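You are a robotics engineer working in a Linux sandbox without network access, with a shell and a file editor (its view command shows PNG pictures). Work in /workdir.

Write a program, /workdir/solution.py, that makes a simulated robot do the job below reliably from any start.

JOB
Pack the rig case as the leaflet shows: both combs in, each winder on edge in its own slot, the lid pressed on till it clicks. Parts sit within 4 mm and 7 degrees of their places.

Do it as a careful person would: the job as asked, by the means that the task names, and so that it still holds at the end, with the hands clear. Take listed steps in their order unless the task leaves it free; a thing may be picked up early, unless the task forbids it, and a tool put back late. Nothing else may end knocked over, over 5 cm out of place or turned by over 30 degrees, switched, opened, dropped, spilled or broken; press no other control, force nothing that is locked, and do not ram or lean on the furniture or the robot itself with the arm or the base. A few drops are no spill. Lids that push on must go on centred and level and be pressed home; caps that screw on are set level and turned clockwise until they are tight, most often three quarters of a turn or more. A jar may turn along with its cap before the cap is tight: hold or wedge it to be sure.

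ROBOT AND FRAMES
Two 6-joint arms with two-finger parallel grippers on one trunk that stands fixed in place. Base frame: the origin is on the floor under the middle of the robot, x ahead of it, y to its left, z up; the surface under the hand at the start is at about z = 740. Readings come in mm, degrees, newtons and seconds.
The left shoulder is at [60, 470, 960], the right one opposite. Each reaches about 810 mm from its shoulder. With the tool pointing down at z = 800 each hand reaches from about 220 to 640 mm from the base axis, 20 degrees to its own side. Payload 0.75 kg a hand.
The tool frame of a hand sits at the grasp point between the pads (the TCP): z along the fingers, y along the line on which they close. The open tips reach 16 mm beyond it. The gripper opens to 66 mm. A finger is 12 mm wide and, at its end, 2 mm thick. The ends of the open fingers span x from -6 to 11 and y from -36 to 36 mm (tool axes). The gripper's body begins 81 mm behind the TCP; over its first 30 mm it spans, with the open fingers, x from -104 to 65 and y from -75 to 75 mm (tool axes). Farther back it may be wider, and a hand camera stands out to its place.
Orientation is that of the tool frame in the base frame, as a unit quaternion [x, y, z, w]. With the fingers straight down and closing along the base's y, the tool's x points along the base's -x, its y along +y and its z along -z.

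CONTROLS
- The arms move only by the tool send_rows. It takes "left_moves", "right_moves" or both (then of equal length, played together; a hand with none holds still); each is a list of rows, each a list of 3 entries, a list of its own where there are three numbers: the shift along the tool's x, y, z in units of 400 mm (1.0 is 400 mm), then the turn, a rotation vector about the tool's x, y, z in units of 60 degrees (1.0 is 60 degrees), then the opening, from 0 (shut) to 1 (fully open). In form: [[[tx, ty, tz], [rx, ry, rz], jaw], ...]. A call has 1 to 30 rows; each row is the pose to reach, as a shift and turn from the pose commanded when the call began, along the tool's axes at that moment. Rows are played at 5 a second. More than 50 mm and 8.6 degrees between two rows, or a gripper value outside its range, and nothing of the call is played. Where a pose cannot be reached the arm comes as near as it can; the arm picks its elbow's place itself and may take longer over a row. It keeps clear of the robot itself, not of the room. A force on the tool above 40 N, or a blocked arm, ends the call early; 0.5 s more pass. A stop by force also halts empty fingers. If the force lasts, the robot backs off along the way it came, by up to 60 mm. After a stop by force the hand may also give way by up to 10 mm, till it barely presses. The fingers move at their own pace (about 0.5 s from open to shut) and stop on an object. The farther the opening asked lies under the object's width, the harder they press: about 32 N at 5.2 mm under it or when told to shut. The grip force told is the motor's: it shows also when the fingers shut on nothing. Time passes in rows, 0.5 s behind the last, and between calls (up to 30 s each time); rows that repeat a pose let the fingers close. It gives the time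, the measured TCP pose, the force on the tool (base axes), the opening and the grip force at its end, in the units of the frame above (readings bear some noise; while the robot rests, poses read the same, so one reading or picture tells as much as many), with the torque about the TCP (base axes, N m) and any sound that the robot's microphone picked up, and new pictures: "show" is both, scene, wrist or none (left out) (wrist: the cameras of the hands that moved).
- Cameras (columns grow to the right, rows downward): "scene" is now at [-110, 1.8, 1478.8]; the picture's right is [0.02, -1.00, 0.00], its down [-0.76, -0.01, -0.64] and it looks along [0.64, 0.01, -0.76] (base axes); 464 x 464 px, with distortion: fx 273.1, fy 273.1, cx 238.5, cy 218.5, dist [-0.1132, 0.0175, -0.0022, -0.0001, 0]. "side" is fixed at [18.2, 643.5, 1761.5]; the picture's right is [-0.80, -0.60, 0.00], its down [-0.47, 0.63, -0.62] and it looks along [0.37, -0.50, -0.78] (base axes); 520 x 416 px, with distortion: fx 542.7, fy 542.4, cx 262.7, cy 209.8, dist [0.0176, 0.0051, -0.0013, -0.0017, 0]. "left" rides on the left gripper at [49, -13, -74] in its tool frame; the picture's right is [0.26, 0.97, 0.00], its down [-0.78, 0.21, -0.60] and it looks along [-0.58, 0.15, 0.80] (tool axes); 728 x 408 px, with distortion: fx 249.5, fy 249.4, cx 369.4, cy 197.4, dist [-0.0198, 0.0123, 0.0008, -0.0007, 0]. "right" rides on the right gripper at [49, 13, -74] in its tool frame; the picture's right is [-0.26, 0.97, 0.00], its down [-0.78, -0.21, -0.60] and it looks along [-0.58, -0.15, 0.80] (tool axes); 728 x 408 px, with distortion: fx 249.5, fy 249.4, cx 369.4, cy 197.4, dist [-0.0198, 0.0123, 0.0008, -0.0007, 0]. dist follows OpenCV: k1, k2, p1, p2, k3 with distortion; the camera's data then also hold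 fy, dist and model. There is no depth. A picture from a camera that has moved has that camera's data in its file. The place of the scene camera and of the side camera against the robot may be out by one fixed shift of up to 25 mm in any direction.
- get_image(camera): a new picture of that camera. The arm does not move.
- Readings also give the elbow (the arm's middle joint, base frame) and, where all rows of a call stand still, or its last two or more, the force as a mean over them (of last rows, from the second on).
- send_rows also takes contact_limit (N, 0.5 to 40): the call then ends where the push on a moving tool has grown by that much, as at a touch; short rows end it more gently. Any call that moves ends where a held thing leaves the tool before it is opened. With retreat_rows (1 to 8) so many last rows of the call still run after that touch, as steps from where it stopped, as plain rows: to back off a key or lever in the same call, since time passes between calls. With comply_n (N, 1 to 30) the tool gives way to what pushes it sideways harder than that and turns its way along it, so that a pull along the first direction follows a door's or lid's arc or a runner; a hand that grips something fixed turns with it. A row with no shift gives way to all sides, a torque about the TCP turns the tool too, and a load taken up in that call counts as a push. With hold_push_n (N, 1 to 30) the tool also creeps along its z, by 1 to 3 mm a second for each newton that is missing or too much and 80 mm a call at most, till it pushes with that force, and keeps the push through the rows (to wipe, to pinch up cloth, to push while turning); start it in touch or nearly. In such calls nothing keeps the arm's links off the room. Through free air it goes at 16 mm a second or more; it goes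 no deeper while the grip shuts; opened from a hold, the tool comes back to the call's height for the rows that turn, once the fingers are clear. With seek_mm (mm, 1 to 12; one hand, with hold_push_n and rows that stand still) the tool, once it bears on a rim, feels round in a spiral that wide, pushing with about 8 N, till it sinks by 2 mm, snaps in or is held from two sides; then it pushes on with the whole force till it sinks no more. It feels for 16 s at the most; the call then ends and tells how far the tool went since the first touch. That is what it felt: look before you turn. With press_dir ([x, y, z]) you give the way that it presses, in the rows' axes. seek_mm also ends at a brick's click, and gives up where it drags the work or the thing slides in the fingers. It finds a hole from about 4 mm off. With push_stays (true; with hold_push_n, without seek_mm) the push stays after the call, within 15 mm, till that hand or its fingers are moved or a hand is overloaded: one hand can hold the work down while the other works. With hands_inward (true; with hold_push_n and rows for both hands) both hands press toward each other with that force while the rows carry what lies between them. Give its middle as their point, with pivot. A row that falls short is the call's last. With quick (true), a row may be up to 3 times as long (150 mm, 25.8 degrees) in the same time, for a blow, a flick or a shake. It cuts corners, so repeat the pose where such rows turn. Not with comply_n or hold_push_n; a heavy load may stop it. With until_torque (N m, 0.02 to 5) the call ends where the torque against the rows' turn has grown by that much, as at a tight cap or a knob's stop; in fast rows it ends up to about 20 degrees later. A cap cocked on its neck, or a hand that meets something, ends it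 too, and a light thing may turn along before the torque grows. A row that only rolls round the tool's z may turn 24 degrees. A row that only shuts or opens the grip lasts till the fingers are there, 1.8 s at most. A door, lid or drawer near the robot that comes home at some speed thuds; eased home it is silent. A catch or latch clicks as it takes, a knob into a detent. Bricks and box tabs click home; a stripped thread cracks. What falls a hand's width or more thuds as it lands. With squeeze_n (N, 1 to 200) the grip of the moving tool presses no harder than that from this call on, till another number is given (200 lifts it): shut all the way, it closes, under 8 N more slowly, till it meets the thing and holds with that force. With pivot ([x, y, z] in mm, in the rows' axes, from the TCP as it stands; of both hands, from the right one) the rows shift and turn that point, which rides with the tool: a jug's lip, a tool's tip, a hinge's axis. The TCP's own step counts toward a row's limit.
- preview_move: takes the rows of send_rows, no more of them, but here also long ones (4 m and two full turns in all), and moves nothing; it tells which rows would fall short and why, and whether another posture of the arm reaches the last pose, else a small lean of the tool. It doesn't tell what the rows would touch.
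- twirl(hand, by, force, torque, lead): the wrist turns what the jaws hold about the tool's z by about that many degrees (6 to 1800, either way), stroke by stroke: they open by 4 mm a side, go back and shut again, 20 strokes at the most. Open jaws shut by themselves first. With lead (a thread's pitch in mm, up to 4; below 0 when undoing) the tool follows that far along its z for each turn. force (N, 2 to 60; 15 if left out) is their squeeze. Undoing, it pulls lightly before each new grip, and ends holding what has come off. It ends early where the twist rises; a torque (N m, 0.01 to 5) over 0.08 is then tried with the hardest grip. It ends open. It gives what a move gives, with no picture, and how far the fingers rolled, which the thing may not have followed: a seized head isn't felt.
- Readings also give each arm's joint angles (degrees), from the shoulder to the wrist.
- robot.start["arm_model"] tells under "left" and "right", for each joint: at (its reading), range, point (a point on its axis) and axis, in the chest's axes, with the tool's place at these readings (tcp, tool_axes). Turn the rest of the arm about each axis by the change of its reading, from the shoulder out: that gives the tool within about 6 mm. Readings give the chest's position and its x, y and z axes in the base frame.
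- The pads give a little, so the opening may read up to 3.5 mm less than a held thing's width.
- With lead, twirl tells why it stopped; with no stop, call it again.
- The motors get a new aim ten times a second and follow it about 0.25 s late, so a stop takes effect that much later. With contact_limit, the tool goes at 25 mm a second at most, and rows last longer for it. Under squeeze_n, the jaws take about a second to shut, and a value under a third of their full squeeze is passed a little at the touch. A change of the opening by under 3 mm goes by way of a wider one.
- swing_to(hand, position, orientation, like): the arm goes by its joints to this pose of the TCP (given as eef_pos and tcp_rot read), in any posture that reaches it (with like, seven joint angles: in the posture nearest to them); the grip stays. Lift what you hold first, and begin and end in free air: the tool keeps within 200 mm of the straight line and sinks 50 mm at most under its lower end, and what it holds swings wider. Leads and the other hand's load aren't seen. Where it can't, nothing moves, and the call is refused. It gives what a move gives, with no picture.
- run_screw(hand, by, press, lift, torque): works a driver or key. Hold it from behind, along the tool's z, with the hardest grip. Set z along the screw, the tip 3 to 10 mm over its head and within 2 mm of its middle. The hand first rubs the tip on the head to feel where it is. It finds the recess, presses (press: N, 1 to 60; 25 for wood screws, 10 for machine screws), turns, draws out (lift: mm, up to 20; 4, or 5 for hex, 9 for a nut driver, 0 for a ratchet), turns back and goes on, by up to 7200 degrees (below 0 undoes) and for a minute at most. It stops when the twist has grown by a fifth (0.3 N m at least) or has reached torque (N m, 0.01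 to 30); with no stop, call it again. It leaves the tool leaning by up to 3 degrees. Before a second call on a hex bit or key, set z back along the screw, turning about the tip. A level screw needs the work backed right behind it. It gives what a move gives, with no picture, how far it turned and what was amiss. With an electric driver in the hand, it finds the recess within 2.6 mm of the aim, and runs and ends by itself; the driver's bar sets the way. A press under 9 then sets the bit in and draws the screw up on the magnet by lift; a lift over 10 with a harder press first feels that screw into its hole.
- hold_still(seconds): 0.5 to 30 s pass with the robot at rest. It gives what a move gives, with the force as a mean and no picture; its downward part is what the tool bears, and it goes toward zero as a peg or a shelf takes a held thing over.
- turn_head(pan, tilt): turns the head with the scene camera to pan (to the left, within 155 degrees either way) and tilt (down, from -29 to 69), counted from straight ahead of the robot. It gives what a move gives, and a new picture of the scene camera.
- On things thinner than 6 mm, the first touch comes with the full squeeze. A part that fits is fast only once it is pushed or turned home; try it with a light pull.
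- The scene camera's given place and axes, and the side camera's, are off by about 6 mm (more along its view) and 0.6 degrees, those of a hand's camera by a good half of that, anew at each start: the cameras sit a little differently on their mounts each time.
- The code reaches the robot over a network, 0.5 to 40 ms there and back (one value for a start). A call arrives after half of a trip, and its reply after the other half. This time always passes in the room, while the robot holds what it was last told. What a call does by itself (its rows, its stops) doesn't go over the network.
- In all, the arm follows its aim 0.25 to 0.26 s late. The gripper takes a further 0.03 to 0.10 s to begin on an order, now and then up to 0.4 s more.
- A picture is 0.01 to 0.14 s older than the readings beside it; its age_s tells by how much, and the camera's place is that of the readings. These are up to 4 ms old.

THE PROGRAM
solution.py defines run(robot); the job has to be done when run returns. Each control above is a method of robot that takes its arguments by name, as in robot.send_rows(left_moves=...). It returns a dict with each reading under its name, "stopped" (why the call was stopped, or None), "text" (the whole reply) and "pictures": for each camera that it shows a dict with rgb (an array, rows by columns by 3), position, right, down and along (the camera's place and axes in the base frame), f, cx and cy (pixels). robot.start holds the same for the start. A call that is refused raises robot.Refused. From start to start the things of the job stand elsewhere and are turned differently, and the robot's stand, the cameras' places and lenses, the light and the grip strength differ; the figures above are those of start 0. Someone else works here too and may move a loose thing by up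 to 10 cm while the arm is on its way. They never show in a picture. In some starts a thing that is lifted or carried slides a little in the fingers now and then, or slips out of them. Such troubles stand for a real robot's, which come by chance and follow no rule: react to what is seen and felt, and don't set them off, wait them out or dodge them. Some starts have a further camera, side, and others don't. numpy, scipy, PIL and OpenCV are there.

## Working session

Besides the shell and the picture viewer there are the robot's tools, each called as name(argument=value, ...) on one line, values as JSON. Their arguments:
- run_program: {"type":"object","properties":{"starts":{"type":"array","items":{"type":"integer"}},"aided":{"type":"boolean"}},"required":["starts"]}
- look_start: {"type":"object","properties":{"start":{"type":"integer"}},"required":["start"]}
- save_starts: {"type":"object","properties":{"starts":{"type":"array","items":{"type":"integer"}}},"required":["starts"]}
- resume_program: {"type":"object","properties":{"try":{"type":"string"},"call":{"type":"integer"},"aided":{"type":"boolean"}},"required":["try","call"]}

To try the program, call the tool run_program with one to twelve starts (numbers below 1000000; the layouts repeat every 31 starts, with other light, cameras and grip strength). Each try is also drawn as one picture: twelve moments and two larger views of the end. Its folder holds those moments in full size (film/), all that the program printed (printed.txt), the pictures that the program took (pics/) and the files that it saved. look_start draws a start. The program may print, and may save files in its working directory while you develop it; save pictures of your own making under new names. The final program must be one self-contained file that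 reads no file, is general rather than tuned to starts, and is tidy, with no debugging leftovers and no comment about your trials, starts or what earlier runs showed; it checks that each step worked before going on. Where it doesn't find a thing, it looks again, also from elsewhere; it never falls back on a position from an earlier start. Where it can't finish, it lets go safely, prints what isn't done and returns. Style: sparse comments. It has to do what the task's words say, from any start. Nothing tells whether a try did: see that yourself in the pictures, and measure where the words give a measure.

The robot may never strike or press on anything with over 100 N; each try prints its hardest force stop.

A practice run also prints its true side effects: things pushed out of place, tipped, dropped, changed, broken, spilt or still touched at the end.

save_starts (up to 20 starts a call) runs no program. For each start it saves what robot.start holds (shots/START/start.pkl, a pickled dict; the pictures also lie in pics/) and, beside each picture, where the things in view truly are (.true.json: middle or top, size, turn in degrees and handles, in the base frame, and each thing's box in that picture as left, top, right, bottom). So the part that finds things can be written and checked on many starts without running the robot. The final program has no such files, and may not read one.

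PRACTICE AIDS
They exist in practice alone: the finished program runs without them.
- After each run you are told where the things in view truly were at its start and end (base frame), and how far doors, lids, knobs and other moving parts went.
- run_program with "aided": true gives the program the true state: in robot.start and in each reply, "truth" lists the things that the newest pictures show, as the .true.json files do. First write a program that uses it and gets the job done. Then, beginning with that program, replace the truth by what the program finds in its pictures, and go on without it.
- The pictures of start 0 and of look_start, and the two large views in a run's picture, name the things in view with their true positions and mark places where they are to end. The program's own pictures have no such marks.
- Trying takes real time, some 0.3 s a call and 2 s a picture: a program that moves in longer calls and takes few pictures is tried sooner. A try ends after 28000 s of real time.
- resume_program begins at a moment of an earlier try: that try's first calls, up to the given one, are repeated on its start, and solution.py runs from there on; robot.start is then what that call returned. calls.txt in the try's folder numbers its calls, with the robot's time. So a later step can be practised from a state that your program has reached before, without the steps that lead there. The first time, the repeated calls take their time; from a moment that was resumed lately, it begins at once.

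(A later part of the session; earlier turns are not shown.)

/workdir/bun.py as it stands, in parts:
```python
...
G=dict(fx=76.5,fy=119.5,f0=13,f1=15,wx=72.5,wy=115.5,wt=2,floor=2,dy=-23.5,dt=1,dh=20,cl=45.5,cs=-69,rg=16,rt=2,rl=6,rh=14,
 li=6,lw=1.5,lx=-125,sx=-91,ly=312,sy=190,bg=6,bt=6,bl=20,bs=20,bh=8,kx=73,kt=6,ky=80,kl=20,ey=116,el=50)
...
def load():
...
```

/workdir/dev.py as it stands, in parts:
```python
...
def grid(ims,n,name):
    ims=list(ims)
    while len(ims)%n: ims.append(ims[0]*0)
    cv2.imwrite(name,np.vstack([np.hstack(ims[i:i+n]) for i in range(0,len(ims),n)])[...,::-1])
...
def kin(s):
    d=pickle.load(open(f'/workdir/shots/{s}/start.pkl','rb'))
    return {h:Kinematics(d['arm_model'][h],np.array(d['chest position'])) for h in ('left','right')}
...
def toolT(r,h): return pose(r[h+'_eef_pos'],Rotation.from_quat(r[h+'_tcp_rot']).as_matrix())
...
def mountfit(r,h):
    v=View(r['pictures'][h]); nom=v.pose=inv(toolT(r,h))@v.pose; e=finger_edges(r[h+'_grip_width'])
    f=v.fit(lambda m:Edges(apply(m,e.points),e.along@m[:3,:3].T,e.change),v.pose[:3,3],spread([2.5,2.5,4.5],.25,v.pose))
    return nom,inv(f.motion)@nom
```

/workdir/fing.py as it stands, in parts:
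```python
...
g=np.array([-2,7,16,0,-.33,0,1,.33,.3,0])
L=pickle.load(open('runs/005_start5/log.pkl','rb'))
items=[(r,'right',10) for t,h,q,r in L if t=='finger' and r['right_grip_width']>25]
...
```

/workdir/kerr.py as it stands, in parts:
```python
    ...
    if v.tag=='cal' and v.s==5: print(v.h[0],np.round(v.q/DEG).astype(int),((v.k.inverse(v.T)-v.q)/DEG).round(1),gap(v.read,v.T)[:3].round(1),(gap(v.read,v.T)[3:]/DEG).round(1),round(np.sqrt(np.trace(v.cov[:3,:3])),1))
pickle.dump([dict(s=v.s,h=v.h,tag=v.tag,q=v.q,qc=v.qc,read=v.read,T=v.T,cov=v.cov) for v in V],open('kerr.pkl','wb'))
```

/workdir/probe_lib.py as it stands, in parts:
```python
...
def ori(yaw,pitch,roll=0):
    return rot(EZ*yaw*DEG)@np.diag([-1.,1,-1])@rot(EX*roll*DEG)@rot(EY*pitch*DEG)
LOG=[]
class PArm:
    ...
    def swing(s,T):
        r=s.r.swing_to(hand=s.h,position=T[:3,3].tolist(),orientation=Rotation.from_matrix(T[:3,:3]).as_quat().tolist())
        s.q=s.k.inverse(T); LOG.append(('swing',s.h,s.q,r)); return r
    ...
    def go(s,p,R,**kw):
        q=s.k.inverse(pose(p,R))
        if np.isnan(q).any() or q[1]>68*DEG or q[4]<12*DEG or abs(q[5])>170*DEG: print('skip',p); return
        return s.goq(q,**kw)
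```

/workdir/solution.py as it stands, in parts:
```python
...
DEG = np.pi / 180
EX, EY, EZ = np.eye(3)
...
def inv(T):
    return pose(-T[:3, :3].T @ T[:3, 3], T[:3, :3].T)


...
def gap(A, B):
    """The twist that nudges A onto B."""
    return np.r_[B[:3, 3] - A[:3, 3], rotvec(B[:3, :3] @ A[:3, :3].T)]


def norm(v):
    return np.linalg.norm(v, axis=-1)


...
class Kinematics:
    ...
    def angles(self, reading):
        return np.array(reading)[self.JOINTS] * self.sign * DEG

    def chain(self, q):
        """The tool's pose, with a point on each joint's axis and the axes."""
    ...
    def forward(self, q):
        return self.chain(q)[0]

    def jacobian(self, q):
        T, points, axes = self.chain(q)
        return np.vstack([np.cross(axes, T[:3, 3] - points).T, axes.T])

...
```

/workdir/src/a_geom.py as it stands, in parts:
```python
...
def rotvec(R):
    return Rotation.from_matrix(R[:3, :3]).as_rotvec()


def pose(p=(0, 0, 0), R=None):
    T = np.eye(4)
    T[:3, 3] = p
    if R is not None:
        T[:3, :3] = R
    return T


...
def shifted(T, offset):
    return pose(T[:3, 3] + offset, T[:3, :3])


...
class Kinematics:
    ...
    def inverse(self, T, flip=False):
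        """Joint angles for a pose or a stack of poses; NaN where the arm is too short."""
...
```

```bash
cd /workdir
cat > kerr2.py <<'E'
from dev import *
D=pickle.load(open('kerr.pkl','rb')); K=kin(5)
U=np.array([1,1,1,DEG,DEG,DEG])
def basis(d,p):
    k=K[d['h']]; T,P,A=k.chain(d['q']); J=k.jacobian(d['q']); R=T[:3,:3]
    m=[(P[2]*.7+P[1]*.3,.9,1),((P[2]+P[3])/2,.9,2),(P[3]*.55+T[:3,3]*.45,.9,5)]
    tau=np.array([sum(w*np.cross(c-P[j],-EZ)@A[j] for c,w,l in m if j<=l) for j in range(6)])/100
    return np.hstack([np.diag(U*[5,5,5,2.5,2.5,2.5]),np.kron(np.eye(2),R)*U*np.repeat(p[:2],3),J*p[2]*DEG,(J*tau)*p[3]*DEG*[0,1,1,3,3,0]])
def kern(E,p):
    B=np.vstack([basis(d,p) for d in E]); q=np.array([d['q'] for d in E])*[1,1,1,.5,.5,.3]
    r=np.exp(-.5*(norm(q[:,None]-q)/(p[6]*DEG))**2)
    Kk=B@B.T+np.kron(r,np.diag((U*np.repeat(p[4:6],3))**2))
    for i,d in enumerate(E): Kk[6*i:6*i+6,6*i:6*i+6]+=d['cov']*p[9]**2+np.diag((U*np.repeat(p[7:9],3))**2)
    return Kk,np.concatenate([gap(d['read'],d['T']) for d in E])
S=[[d for d in D if d['tag']=='cal' and d['s']==s and d['h']==h and norm(gap(d['read'],d['T'])[:3])<12] for s,h in((5,'left'),(5,'right'),(1,'right'))]
def nll(x):
    t=0
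    for E in S:
        Kk,y=kern(E,np.exp(x)); t+=y@np.linalg.solve(Kk,y)+np.linalg.slogdet(Kk)[1]
    return t/2
from scipy.optimize import minimize
r=minimize(nll,np.log([.7,.4,.4,.1,.5,.1,30,.2,.05,1]),method='L-BFGS-B',options=dict(maxiter=25,eps=1e-4)); p=np.exp(r.x); print(np.array2string(p,precision=3))
for E in S:
    Kk,y=kern(E,p); Ki=np.linalg.inv(Kk); a=Ki@y
    loo=np.array([np.linalg.solve(Ki[6*i:6*i+6,6*i:6*i+6],a[6*i:6*i+6])/U for i in range(len(E))]); print(np.median(abs(loo),0)*1.48)
    print((np.vstack([basis(d,p) for d in E]).T@a).round(1))
L=pickle.load(open('runs/005_start5/log.pkl','rb'))
for t,h,q,r in L:
    if t in('j2','j5'): print(t,((K[h].angles(r[h+'_joint angles'])-q)/DEG).round(1),gap(K[h].forward(q),toolT(r,h))[:3].round(1),end=' |' if 'right' not in r['pictures'] else '\n')
E
python3 kerr2.py
```

```text
[ 0.348  0.155  1.216  0.001  0.541  0.033 81.818  0.303  0.067  1.041]
[0.4  0.39 0.4  0.14 0.11 0.13]
[ 0.2  0.3 -0.  -0.  -0.   0.   0.3  1.1  0.6  0.9  1.2 -0.   0.7 -0.1  0.1 -2.3  0.3 -0.1  0.  -0.   0.  -0.   0.   0. ]
[1.   0.82 0.85 0.25 0.21 0.15]
[ 1.4 -0.4 -0.  -0.1 -0.2  0.1 -0.2  0.8 -0.8  1.3  0.4 -0.2 -0.5  0.2 -0.3  1.5  1.9 -1.4  0.   0.   0.  -0.   0.   0. ]
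[0.55 0.59 0.52 0.2  0.19 0.07]
[ 0.6  0.  -0.1 -0.1  0.1 -0.   1.   1.1 -0.2  0.7 -0.6  0.2  0.2  0.  -0.1 -0.7  0.9  1.6  0.   0.  -0.   0.   0.   0. ]
j2 [-0.   0.5  1.  -0.  -0.3 -0.1] [ -3.1  -2.6 -10.6] |j2 [-0.   0.5  0.7 -0.1 -0.1 -0.1] [-2.3 -2.2 -9.7]
j2 [-0.   0.8  0.2 -0.1  0.2 -0.1] [-1.8 -1.3 -9. ] |j2 [-0.   0.9 -0.2 -0.1  0.6 -0.1] [-1.2 -1.1 -8.3]
j2 [-0.   0.9 -0.1 -0.1  0.6 -0.1] [-1.7 -1.4 -9. ] |j2 [-0.   0.9  0.4 -0.3  0.3  0.3] [ -2.3  -2.7 -11.9]
j2 [-0.   0.9 -0.1 -0.3  0.4  0.4] [-1.  -1.7 -9.5] |j2 [-0.   0.9  0.4 -0.1  0.1  0.3] [ -1.6  -1.8 -11.6]
j2 [-0.   0.9 -0.4 -0.1  0.3  0.3] [ 0.2 -0.5 -7.8] |j2 [-0.   1.  -0.4 -0.1  0.1  0.3] [ 0.9 -0.3 -7.9]
j2 [-0.   1.  -0.4 -0.1  0.   0.2] [ 1.  -0.1 -7.7] |j2 [-0.   1.  -1.  -0.2  0.4  0.3] [ 1.9  0.2 -5.1]
j2 [-0.   1.  -0.8 -0.2  0.3  0.3] [ 1.4 -0.  -6.7] |j2 [-0.   1.1 -0.3 -0.   0.1  0.1] [ 0.  -0.3 -9.3]
j2 [-0.   1.1 -0.3 -0.3  0.1  0.2] [ 0.5 -1.  -9.7] |j2 [-0.   1.1 -0.3 -0.1  0.2  0.2] [ 0.  -0.7 -9.8]
j5 [-0.   1.2  0.  -0.2  0.1  0.2] [ -1.4  -1.5 -13.2] |j5 [-0.   1.3  0.  -0.2  0.1  0.6] [ -1.3  -1.5 -13.1] |j5 [-0.   1.3  0.  -0.2  0.1  0.5] [ -1.3  -1.4 -13.1] |j5 [-0.   1.3 -0.1 -0.2  0.1  0.3] [ -0.7  -1.3 -12.3] |j5 [-0.   1.3 -0.1 -0.1  0.2  0.3] [ -1.1  -1.2 -12.2] |j5 [-0.   1.3 -0.1 -0.1  0.1  0.1] [ -0.6  -1.  -12.1] |j5 [-0.   1.3 -0.1  0.1  0.  -0.1] [ -1.1  -0.8 -12.2] |j5 [-0.   1.3 -0.1  0.1  0.   0.3] [ -1.2  -0.8 -12.3] |j5 [-0.   1.3 -0.1  0.1  0.  -0.1] [ -1.2  -0.9 -12.3] |j5 [-0.   1.3 -0.1 -0.3  0.1  0.1] [ -0.7  -1.6 -13.3] |j5 [-0.   1.3  0.  -0.2  0.  -0.1] [ -0.9  -1.5 -13.6] |j5 [-0.   1.3  0.  -0.1  0.2 -0. ] [ -1.5  -1.7 -13.3] |j5 [-0.   1.3 -0.1 -0.1  0.1 -0.1] [ -1.2  -1.4 -13.1] |j5 [-0.   1.3  0.  -0.1  0.1 -0.2] [ -1.   -1.3 -13.1] |j5 [-0.   1.3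  0.  -0.1  0.  -0.4] [ -0.8  -1.1 -13.2] |j5 [-0.   1.3  0.  -0.   0.  -0.5] [ -1.2  -0.9 -13.4] |
```

```bash
cd /workdir; cat > exp.py <<'E'
def run(robot):
    import time; t0=time.time()
    R=PArm(robot,'right')
    R.swing(pose([400,-250,950],ori(0,0)))
    R.go([500,-120,900],ori(-90,25)); q0=R.q.copy()
    def path(qs,tag):
        T0=R.k.forward(R.q)
        rows=[[((inv(T0)@T)[:3,3]/400).tolist(),(rotvec(inv(T0)@T)/DEG/60).tolist(),R.jaw] for T in map(R.k.forward,qs)]
        r=robot.send_rows(right_moves=rows); R.q=np.array(qs[-1]); LOG.append((tag,'right',R.q,r))
    for i in range(4): LOG.append(('hold','right',R.q,robot.hold_still(seconds=.5)))
    for i in range(6): path([R.q],'null')
    e=np.array([.15,0,0,.3,.3,0])*DEG
    for s in [1]*7+[-1]*7: path([R.q+s*e],'step')
    for s in [1]*7+[-1]*7: path([R.q+s*e*i/4 for i in (1,2,3,4)],'ramp')
    for s in [-1]*12+[1]*8:
        T=R.k.forward(R.q); path([R.k.inverse(shifted(T,EZ*s*i)) for i in (1,2,3,4)],'down')
    a=np.array([.5,2.5,1.5,.8,.8,.8])*DEG
    for s in [1,-1,1,-1,1,-1]:
        path([q0+s*a*k for k in (1.5,1.5,-1,-1,.7,.7,-.55,-.55,.4,.4,-.25,.15,0)],'dith')
    pickle.dump(LOG,open('log.pkl','wb'))
    print(t0%10000,time.time()%10000)
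E
cat src/a_geom.py probe_lib.py exp.py > solution.py
```

```text
(no output)
```

run_program(starts=[0,16,29], aided=true)

```text
start 0: the program crashed; ended at 68 s after 61 calls; force stops 0; side effects: none; picture: runs/006_start0/film.png
truly, at the start (base frame, mm): slotted comb middle [388.0, 126.0, 760.0], turned -19.0 degrees; long red winder middle [524.0, 307.0, 767.0], turned -90.0 degrees; long yellow winder middle [570.0, 307.0, 767.0], turned -90.0 degrees; long blue winder middle [409.0, 284.0, 767.0], turned -81.0 degrees; long orange winder middle [347.0, 313.0, 745.0], turned 99.0 degrees; long green winder middle [478.0, 307.0, 767.0], turned -90.0 degrees; slotted comb middle [414.0, -71.0, 760.0], turned 0.0 degrees; short blue winder middle [678.0, 351.0, 767.0], turned 39.0 degrees; short green winder middle [662.0, 265.0, 767.0], turned -107.0 degrees; short orange winder middle [512.0, 185.0, 767.0], turned -90.0 degrees; short red winder middle [357.0, 2.0, 755.0], turned 92.0 degrees; short yellow winder middle [558.0, 185.0, 767.0], turned -90.0 degrees; case lid middle [539.0, -291.0, 777.0], turned -169.0 degrees; case kit board middle [532.0, -5.0, 750.0], turned -90.0 degrees; rig case middle [557.0, -5.0, 764.0], turned -90.0 degrees
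truly, at the end (base frame, mm): slotted comb middle [388.0, 126.0, 760.0], turned -19.0 degrees; long red winder middle [524.0, 307.0, 767.0], turned -90.0 degrees; long yellow winder middle [570.0, 307.0, 767.0], turned -90.0 degrees; long blue winder middle [409.0, 284.0, 767.0], turned -81.0 degrees; long orange winder middle [347.0, 313.0, 745.0], turned 99.0 degrees; long green winder middle [478.0, 307.0, 767.0], turned -90.0 degrees; slotted comb middle [414.0, -71.0, 760.0], turned 0.0 degrees; short blue winder middle [678.0, 351.0, 767.0], turned 39.0 degrees; short green winder middle [662.0, 265.0, 767.0], turned -107.0 degrees; short orange winder middle [512.0, 185.0, 767.0], turned -90.0 degrees; short red winder middle [357.0, 2.0, 755.0], turned 92.0 degrees; short yellow winder middle [558.0, 185.0, 767.0], turned -90.0 degrees; case lid middle [539.0, -291.0, 777.0], turned -169.0 degrees; rig case middle [557.0, -5.0, 764.0], turned -90.0 degrees; case kit board middle [532.0, -5.0, 750.0], turned -90.0 degrees; case leaflet middle [842.0, -103.0, 873.0], turned -89.0 degrees
Traceback (most recent call last):
  File "solution.py", line 177, in run
    path([q0+s*a*k for k in (1.5,1.5,-1,-1,.7,.7,-.55,-.55,.4,.4,-.25,.15,0)],'dith')
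    ~~~~^^^^^^^^^^^^^^^^^^^^^^^^^^^^^^^^^^^^^^^^^^^^^^^^^^^^^^^^^^^^^^^^^^^^^^^^^^^^^
  File "solution.py", line 167, in path
    r=robot.send_rows(right_moves=rows); R.q=np.array(qs[-1]); LOG.append((tag,'right',R.q,r))
Refused: row 3 steps farther than a row can; nothing moved

start 16: the program crashed; ended at 69 s after 61 calls; force stops 0; side effects: none; picture: runs/006_start16/film.png
truly, at the start (base frame, mm): slotted comb middle [404.0, -40.0, 760.0], turned -166.0 degrees; long red winder middle [524.0, 157.0, 767.0], turned -90.0 degrees; long yellow winder middle [570.0, 157.0, 767.0], turned -90.0 degrees; long blue winder middle [432.0, 157.0, 767.0], turned -90.0 degrees; long orange winder middle [657.0, 186.0, 767.0], turned -15.0 degrees; long green winder middle [478.0, 157.0, 767.0], turned -90.0 degrees; slotted comb middle [398.0, -207.0, 760.0], turned 175.0 degrees; short blue winder middle [662.0, 133.0, 767.0], turned 16.0 degrees; short green winder middle [650.0, 35.0, 767.0], turned -90.0 degrees; short orange winder middle [462.0, 68.0, 767.0], turned -1.0 degrees; short red winder middle [384.0, 129.0, 767.0], turned -120.0 degrees; short yellow winder middle [680.0, -114.0, 767.0], turned 129.0 degrees; case lid middle [530.0, -470.0, 777.0], turned 24.0 degrees; case kit board middle [532.0, -155.0, 750.0], turned -90.0 degrees; rig case middle [557.0, -155.0, 764.0], turned -90.0 degrees; red boot sock middle [577.0, 394.0, 745.0], its own corners (two of the hem, then the upper outer ends) [[758.0, 350.0, 748.0], [584.0, 478.0, 743.0], [384.0, 378.0, 743.0], [420.0, 315.0, 752.0]], the middle of its top edge [605.0, 383.0, 746.0], 100% lying open
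truly, at the end (base frame, mm): slotted comb middle [404.0, -40.0, 760.0], turned -166.0 degrees; long red winder middle [524.0, 157.0, 767.0], turned -90.0 degrees; long yellow winder middle [570.0, 157.0, 767.0], turned -90.0 degrees; long blue winder middle [432.0, 157.0, 767.0], turned -90.0 degrees; long orange winder middle [657.0, 186.0, 767.0], turned -15.0 degrees; long green winder middle [478.0, 157.0, 767.0], turned -90.0 degrees; slotted comb middle [398.0, -207.0, 760.0], turned 175.0 degrees; short blue winder middle [662.0, 133.0, 767.0], turned 16.0 degrees; short green winder middle [650.0, 35.0, 767.0], turned -90.0 degrees; short orange winder middle [462.0, 68.0, 767.0], turned -1.0 degrees; short red winder middle [384.0, 129.0, 767.0], turned -120.0 degrees; short yellow winder middle [680.0, -114.0, 767.0], turned 129.0 degrees; case lid middle [530.0, -470.0, 777.0], turned 24.0 degrees; case kit board middle [532.0, -155.0, 750.0], turned -90.0 degrees; rig case middle [557.0, -155.0, 764.0], turned -90.0 degrees; case leaflet middle [830.0, -164.0, 873.0], turned -91.0 degrees
Traceback (most recent call last):
  File "solution.py", line 177, in run
    path([q0+s*a*k for k in (1.5,1.5,-1,-1,.7,.7,-.55,-.55,.4,.4,-.25,.15,0)],'dith')
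    ~~~~^^^^^^^^^^^^^^^^^^^^^^^^^^^^^^^^^^^^^^^^^^^^^^^^^^^^^^^^^^^^^^^^^^^^^^^^^^^^^
  File "solution.py", line 167, in path
    r=robot.send_rows(right_moves=rows); R.q=np.array(qs[-1]); LOG.append((tag,'right',R.q,r))
Refused: row 3 steps farther than a row can; nothing moved

start 29: the program crashed; ended at 68 s after 61 calls; force stops 0; side effects: none; picture: runs/006_start29/film.png
truly, at the start (base frame, mm): slotted comb middle [394.0, 71.0, 760.0], turned -141.0 degrees; long red winder middle [524.0, 307.0, 767.0], turned -90.0 degrees; long yellow winder middle [570.0, 307.0, 767.0], turned -90.0 degrees; long blue winder middle [597.0, 329.0, 767.0], turned -91.0 degrees; long orange winder middle [714.0, 337.0, 764.0], turned -162.0 degrees; long green winder middle [478.0, 307.0, 767.0], turned -90.0 degrees; slotted comb middle [400.0, -81.0, 760.0], turned -24.0 degrees; short blue winder middle [604.0, 185.0, 767.0], turned -90.0 degrees; short green winder middle [688.0, 236.0, 767.0], turned 82.0 degrees; short orange winder middle [512.0, 185.0, 767.0], turned -90.0 degrees; short red winder middle [376.0, 213.0, 767.0], turned -2.0 degrees; short yellow winder middle [659.0, 62.0, 767.0], turned -98.0 degrees; case lid middle [503.0, -319.0, 777.0], turned 115.0 degrees; case kit board middle [532.0, -5.0, 750.0], turned -90.0 degrees; rig case middle [557.0, -5.0, 764.0], turned -90.0 degrees
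truly, at the end (base frame, mm): slotted comb middle [394.0, 71.0, 760.0], turned -141.0 degrees; long red winder middle [524.0, 307.0, 767.0], turned -90.0 degrees; long yellow winder middle [570.0, 307.0, 767.0], turned -90.0 degrees; long blue winder middle [597.0, 329.0, 767.0], turned -91.0 degrees; long orange winder middle [714.0, 337.0, 764.0], turned -162.0 degrees; long green winder middle [478.0, 307.0, 767.0], turned -90.0 degrees; slotted comb middle [400.0, -81.0, 760.0], turned -24.0 degrees; short blue winder middle [604.0, 185.0, 767.0], turned -90.0 degrees; short green winder middle [688.0, 236.0, 767.0], turned 82.0 degrees; short orange winder middle [512.0, 185.0, 767.0], turned -90.0 degrees; short red winder middle [376.0, 213.0, 767.0], turned -2.0 degrees; short yellow winder middle [659.0, 62.0, 767.0], turned -98.0 degrees; case lid middle [503.0, -319.0, 777.0], turned 115.0 degrees; rig case middle [557.0, -5.0, 764.0], turned -90.0 degrees; case kit board middle [532.0, -5.0, 750.0], turned -90.0 degrees; case leaflet middle [856.0, 28.0, 873.0], turned -92.0 degrees
Traceback (most recent call last):
  File "solution.py", line 177, in run
    path([q0+s*a*k for k in (1.5,1.5,-1,-1,.7,.7,-.55,-.55,.4,.4,-.25,.15,0)],'dith')
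    ~~~~^^^^^^^^^^^^^^^^^^^^^^^^^^^^^^^^^^^^^^^^^^^^^^^^^^^^^^^^^^^^^^^^^^^^^^^^^^^^^
  File "solution.py", line 167, in path
    r=robot.send_rows(right_moves=rows); R.q=np.array(qs[-1]); LOG.append((tag,'right',R.q,r))
Refused: row 3 steps farther than a row can; nothing moved
```

```bash
cd /workdir; ls -l --time-style=full-iso runs/006*/{solution.py,printed.txt} | cut -c40-; sed -i 's/(1.5,1.5,-1,-1,.7,.7,-.55,-.55,.4,.4,-.25,.15,0)/(1.2,1.2,0,-1,-1,0,.7,.7,-.55,-.55,.4,.4,-.25,.15,0)/' exp.py; cat src/a_geom.py probe_lib.py exp.py > solution.py
```

```text
2 22:39:50.636350665 +0000 runs/006_start0/printed.txt
2 22:38:47.734913315 +0000 runs/006_start0/solution.py
2 22:39:52.067230997 +0000 runs/006_start16/printed.txt
2 22:38:47.315256139 +0000 runs/006_start16/solution.py
2 22:39:52.796193193 +0000 runs/006_start29/printed.txt
2 22:38:47.096723424 +0000 runs/006_start29/solution.py
```

run_program(starts=[0,16], aided=true)

```text
start 0: the program ran to its end; ended at 89 s after 66 calls; force stops 0; side effects: none; picture: runs/007_start0/film.png
truly, at the start (base frame, mm): slotted comb middle [388.0, 126.0, 760.0], turned -19.0 degrees; long red winder middle [524.0, 307.0, 767.0], turned -90.0 degrees; long yellow winder middle [570.0, 307.0, 767.0], turned -90.0 degrees; long blue winder middle [409.0, 284.0, 767.0], turned -81.0 degrees; long orange winder middle [347.0, 313.0, 745.0], turned 99.0 degrees; long green winder middle [478.0, 307.0, 767.0], turned -90.0 degrees; slotted comb middle [414.0, -71.0, 760.0], turned 0.0 degrees; short blue winder middle [678.0, 351.0, 767.0], turned 39.0 degrees; short green winder middle [662.0, 265.0, 767.0], turned -107.0 degrees; short orange winder middle [512.0, 185.0, 767.0], turned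 -90.0 degrees; short red winder middle [357.0, 2.0, 755.0], turned 92.0 degrees; short yellow winder middle [558.0, 185.0, 767.0], turned -90.0 degrees; case lid middle [539.0, -291.0, 777.0], turned -169.0 degrees; case kit board middle [532.0, -5.0, 750.0], turned -90.0 degrees; rig case middle [557.0, -5.0, 764.0], turned -90.0 degrees
truly, at the end (base frame, mm): slotted comb middle [388.0, 126.0, 760.0], turned -19.0 degrees; long red winder middle [524.0, 307.0, 767.0], turned -90.0 degrees; long yellow winder middle [570.0, 307.0, 767.0], turned -90.0 degrees; long blue winder middle [409.0, 284.0, 767.0], turned -81.0 degrees; long orange winder middle [347.0, 313.0, 745.0], turned 99.0 degrees; long green winder middle [478.0, 307.0, 767.0], turned -90.0 degrees; slotted comb middle [414.0, -71.0, 760.0], turned 0.0 degrees; short blue winder middle [678.0, 351.0, 767.0], turned 39.0 degrees; short green winder middle [662.0, 265.0, 767.0], turned -107.0 degrees; short orange winder middle [512.0, 185.0, 767.0], turned -90.0 degrees; short red winder middle [357.0, 2.0, 755.0], turned 92.0 degrees; short yellow winder middle [558.0, 185.0, 767.0], turned -90.0 degrees; case lid middle [539.0, -291.0, 777.0], turned -169.0 degrees; rig case middle [557.0, -5.0, 764.0], turned -90.0 degrees; case kit board middle [532.0, -5.0, 750.0], turned -90.0 degrees; case leaflet middle [842.0, -103.0, 873.0], turned -89.0 degrees
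9259.053891181946 9340.316467761993

start 16: the program ran to its end; ended at 90 s after 66 calls; force stops 0; side effects: none; picture: runs/007_start16/film.png
truly, at the start (base frame, mm): slotted comb middle [404.0, -40.0, 760.0], turned -166.0 degrees; long red winder middle [524.0, 157.0, 767.0], turned -90.0 degrees; long yellow winder middle [570.0, 157.0, 767.0], turned -90.0 degrees; long blue winder middle [432.0, 157.0, 767.0], turned -90.0 degrees; long orange winder middle [657.0, 186.0, 767.0], turned -15.0 degrees; long green winder middle [478.0, 157.0, 767.0], turned -90.0 degrees; slotted comb middle [398.0, -207.0, 760.0], turned 175.0 degrees; short blue winder middle [662.0, 133.0, 767.0], turned 16.0 degrees; short green winder middle [650.0, 35.0, 767.0], turned -90.0 degrees; short orange winder middle [462.0, 68.0, 767.0], turned -1.0 degrees; short red winder middle [384.0, 129.0, 767.0], turned -120.0 degrees; short yellow winder middle [680.0, -114.0, 767.0], turned 129.0 degrees; case lid middle [530.0, -470.0, 777.0], turned 24.0 degrees; case kit board middle [532.0, -155.0, 750.0], turned -90.0 degrees; rig case middle [557.0, -155.0, 764.0], turned -90.0 degrees; red boot sock middle [577.0, 394.0, 745.0], its own corners (two of the hem, then the upper outer ends) [[758.0, 350.0, 748.0], [584.0, 478.0, 743.0], [384.0, 378.0, 743.0], [420.0, 315.0, 752.0]], the middle of its top edge [605.0, 383.0, 746.0], 100% lying open
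truly, at the end (base frame, mm): slotted comb middle [404.0, -40.0, 760.0], turned -166.0 degrees; long red winder middle [524.0, 157.0, 767.0], turned -90.0 degrees; long yellow winder middle [570.0, 157.0, 767.0], turned -90.0 degrees; long blue winder middle [432.0, 157.0, 767.0], turned -90.0 degrees; long orange winder middle [657.0, 186.0, 767.0], turned -15.0 degrees; long green winder middle [478.0, 157.0, 767.0], turned -90.0 degrees; slotted comb middle [398.0, -207.0, 760.0], turned 175.0 degrees; short blue winder middle [662.0, 133.0, 767.0], turned 16.0 degrees; short green winder middle [650.0, 35.0, 767.0], turned -90.0 degrees; short orange winder middle [462.0, 68.0, 767.0], turned -1.0 degrees; short red winder middle [384.0, 129.0, 767.0], turned -120.0 degrees; short yellow winder middle [680.0, -114.0, 767.0], turned 129.0 degrees; case lid middle [530.0, -470.0, 777.0], turned 24.0 degrees; rig case middle [557.0, -155.0, 764.0], turned -90.0 degrees; case kit board middle [532.0, -155.0, 750.0], turned -90.0 degrees; case leaflet middle [830.0, -164.0, 873.0], turned -91.0 degrees
9259.114461660385 9337.42668890953
```

```bash
cd /workdir; cat >> dev.py <<'E'
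def plot(series,size=(900,220),title=''):
    im=np.full((size[1],size[0],3),255,np.uint8); al=np.concatenate([np.asarray(s,float) for s in series]); lo,hi=np.nanmin(al),np.nanmax(al)+1e-9
    st=10**np.floor(np.log10((hi-lo)/1.5))
    Y=lambda y:int(size[1]-8-(y-lo)/(hi-lo)*(size[1]-16))
    for y in np.arange(np.ceil(lo/st),hi/st)*st: cv2.line(im,(0,Y(y)),(size[0],Y(y)),(220,220,220)); cv2.putText(im,f'{y:.3g}',(0,Y(y)+4),0,.35,(0,0,0))
    for s,c in zip(series,[(200,0,0),(0,140,0),(0,0,220),(0,0,0),(200,120,0),(160,0,160)]):
        P=np.array([(35+i*(size[0]-45)/max(len(s)-1,1),Y(y)) for i,y in enumerate(s)],np.int32); cv2.polylines(im,[P],False,c,1,cv2.LINE_AA)
        for p in P: cv2.circle(im,tuple(p.tolist()),2,c,-1)
    cv2.putText(im,title,(60,15),0,.5,(0,0,0)); return im
E
python3 -c "
from dev import *
ims=[]
for j in (0,1,2,3,4,6):
  for s in (0,16):
    K=kin(s)['right']; L=pickle.load(open(f'runs/007_start{s}/log.pkl','rb'))[1:]
    c=np.array([e[2] for e in L])/DEG; r=np.array([K.angles(e[3]['right_joint angles']) for e in L])/DEG
    if j==6: ims.append(plot(np.array([gap(K.forward(e[2]),toolT(e[3],'right'))[:3]*[1,1,.3] for e in L]).T,title='xyz*.3 err'))
    else: ims.append(plot([r[:,j]-c[:,j],np.clip(np.diff(c[:,j],prepend=c[0,j]),-.5,.5)],title=f'j{j} err, step'))
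grid(ims,2,'v/a.png')
"
```

```text
(no output)
```

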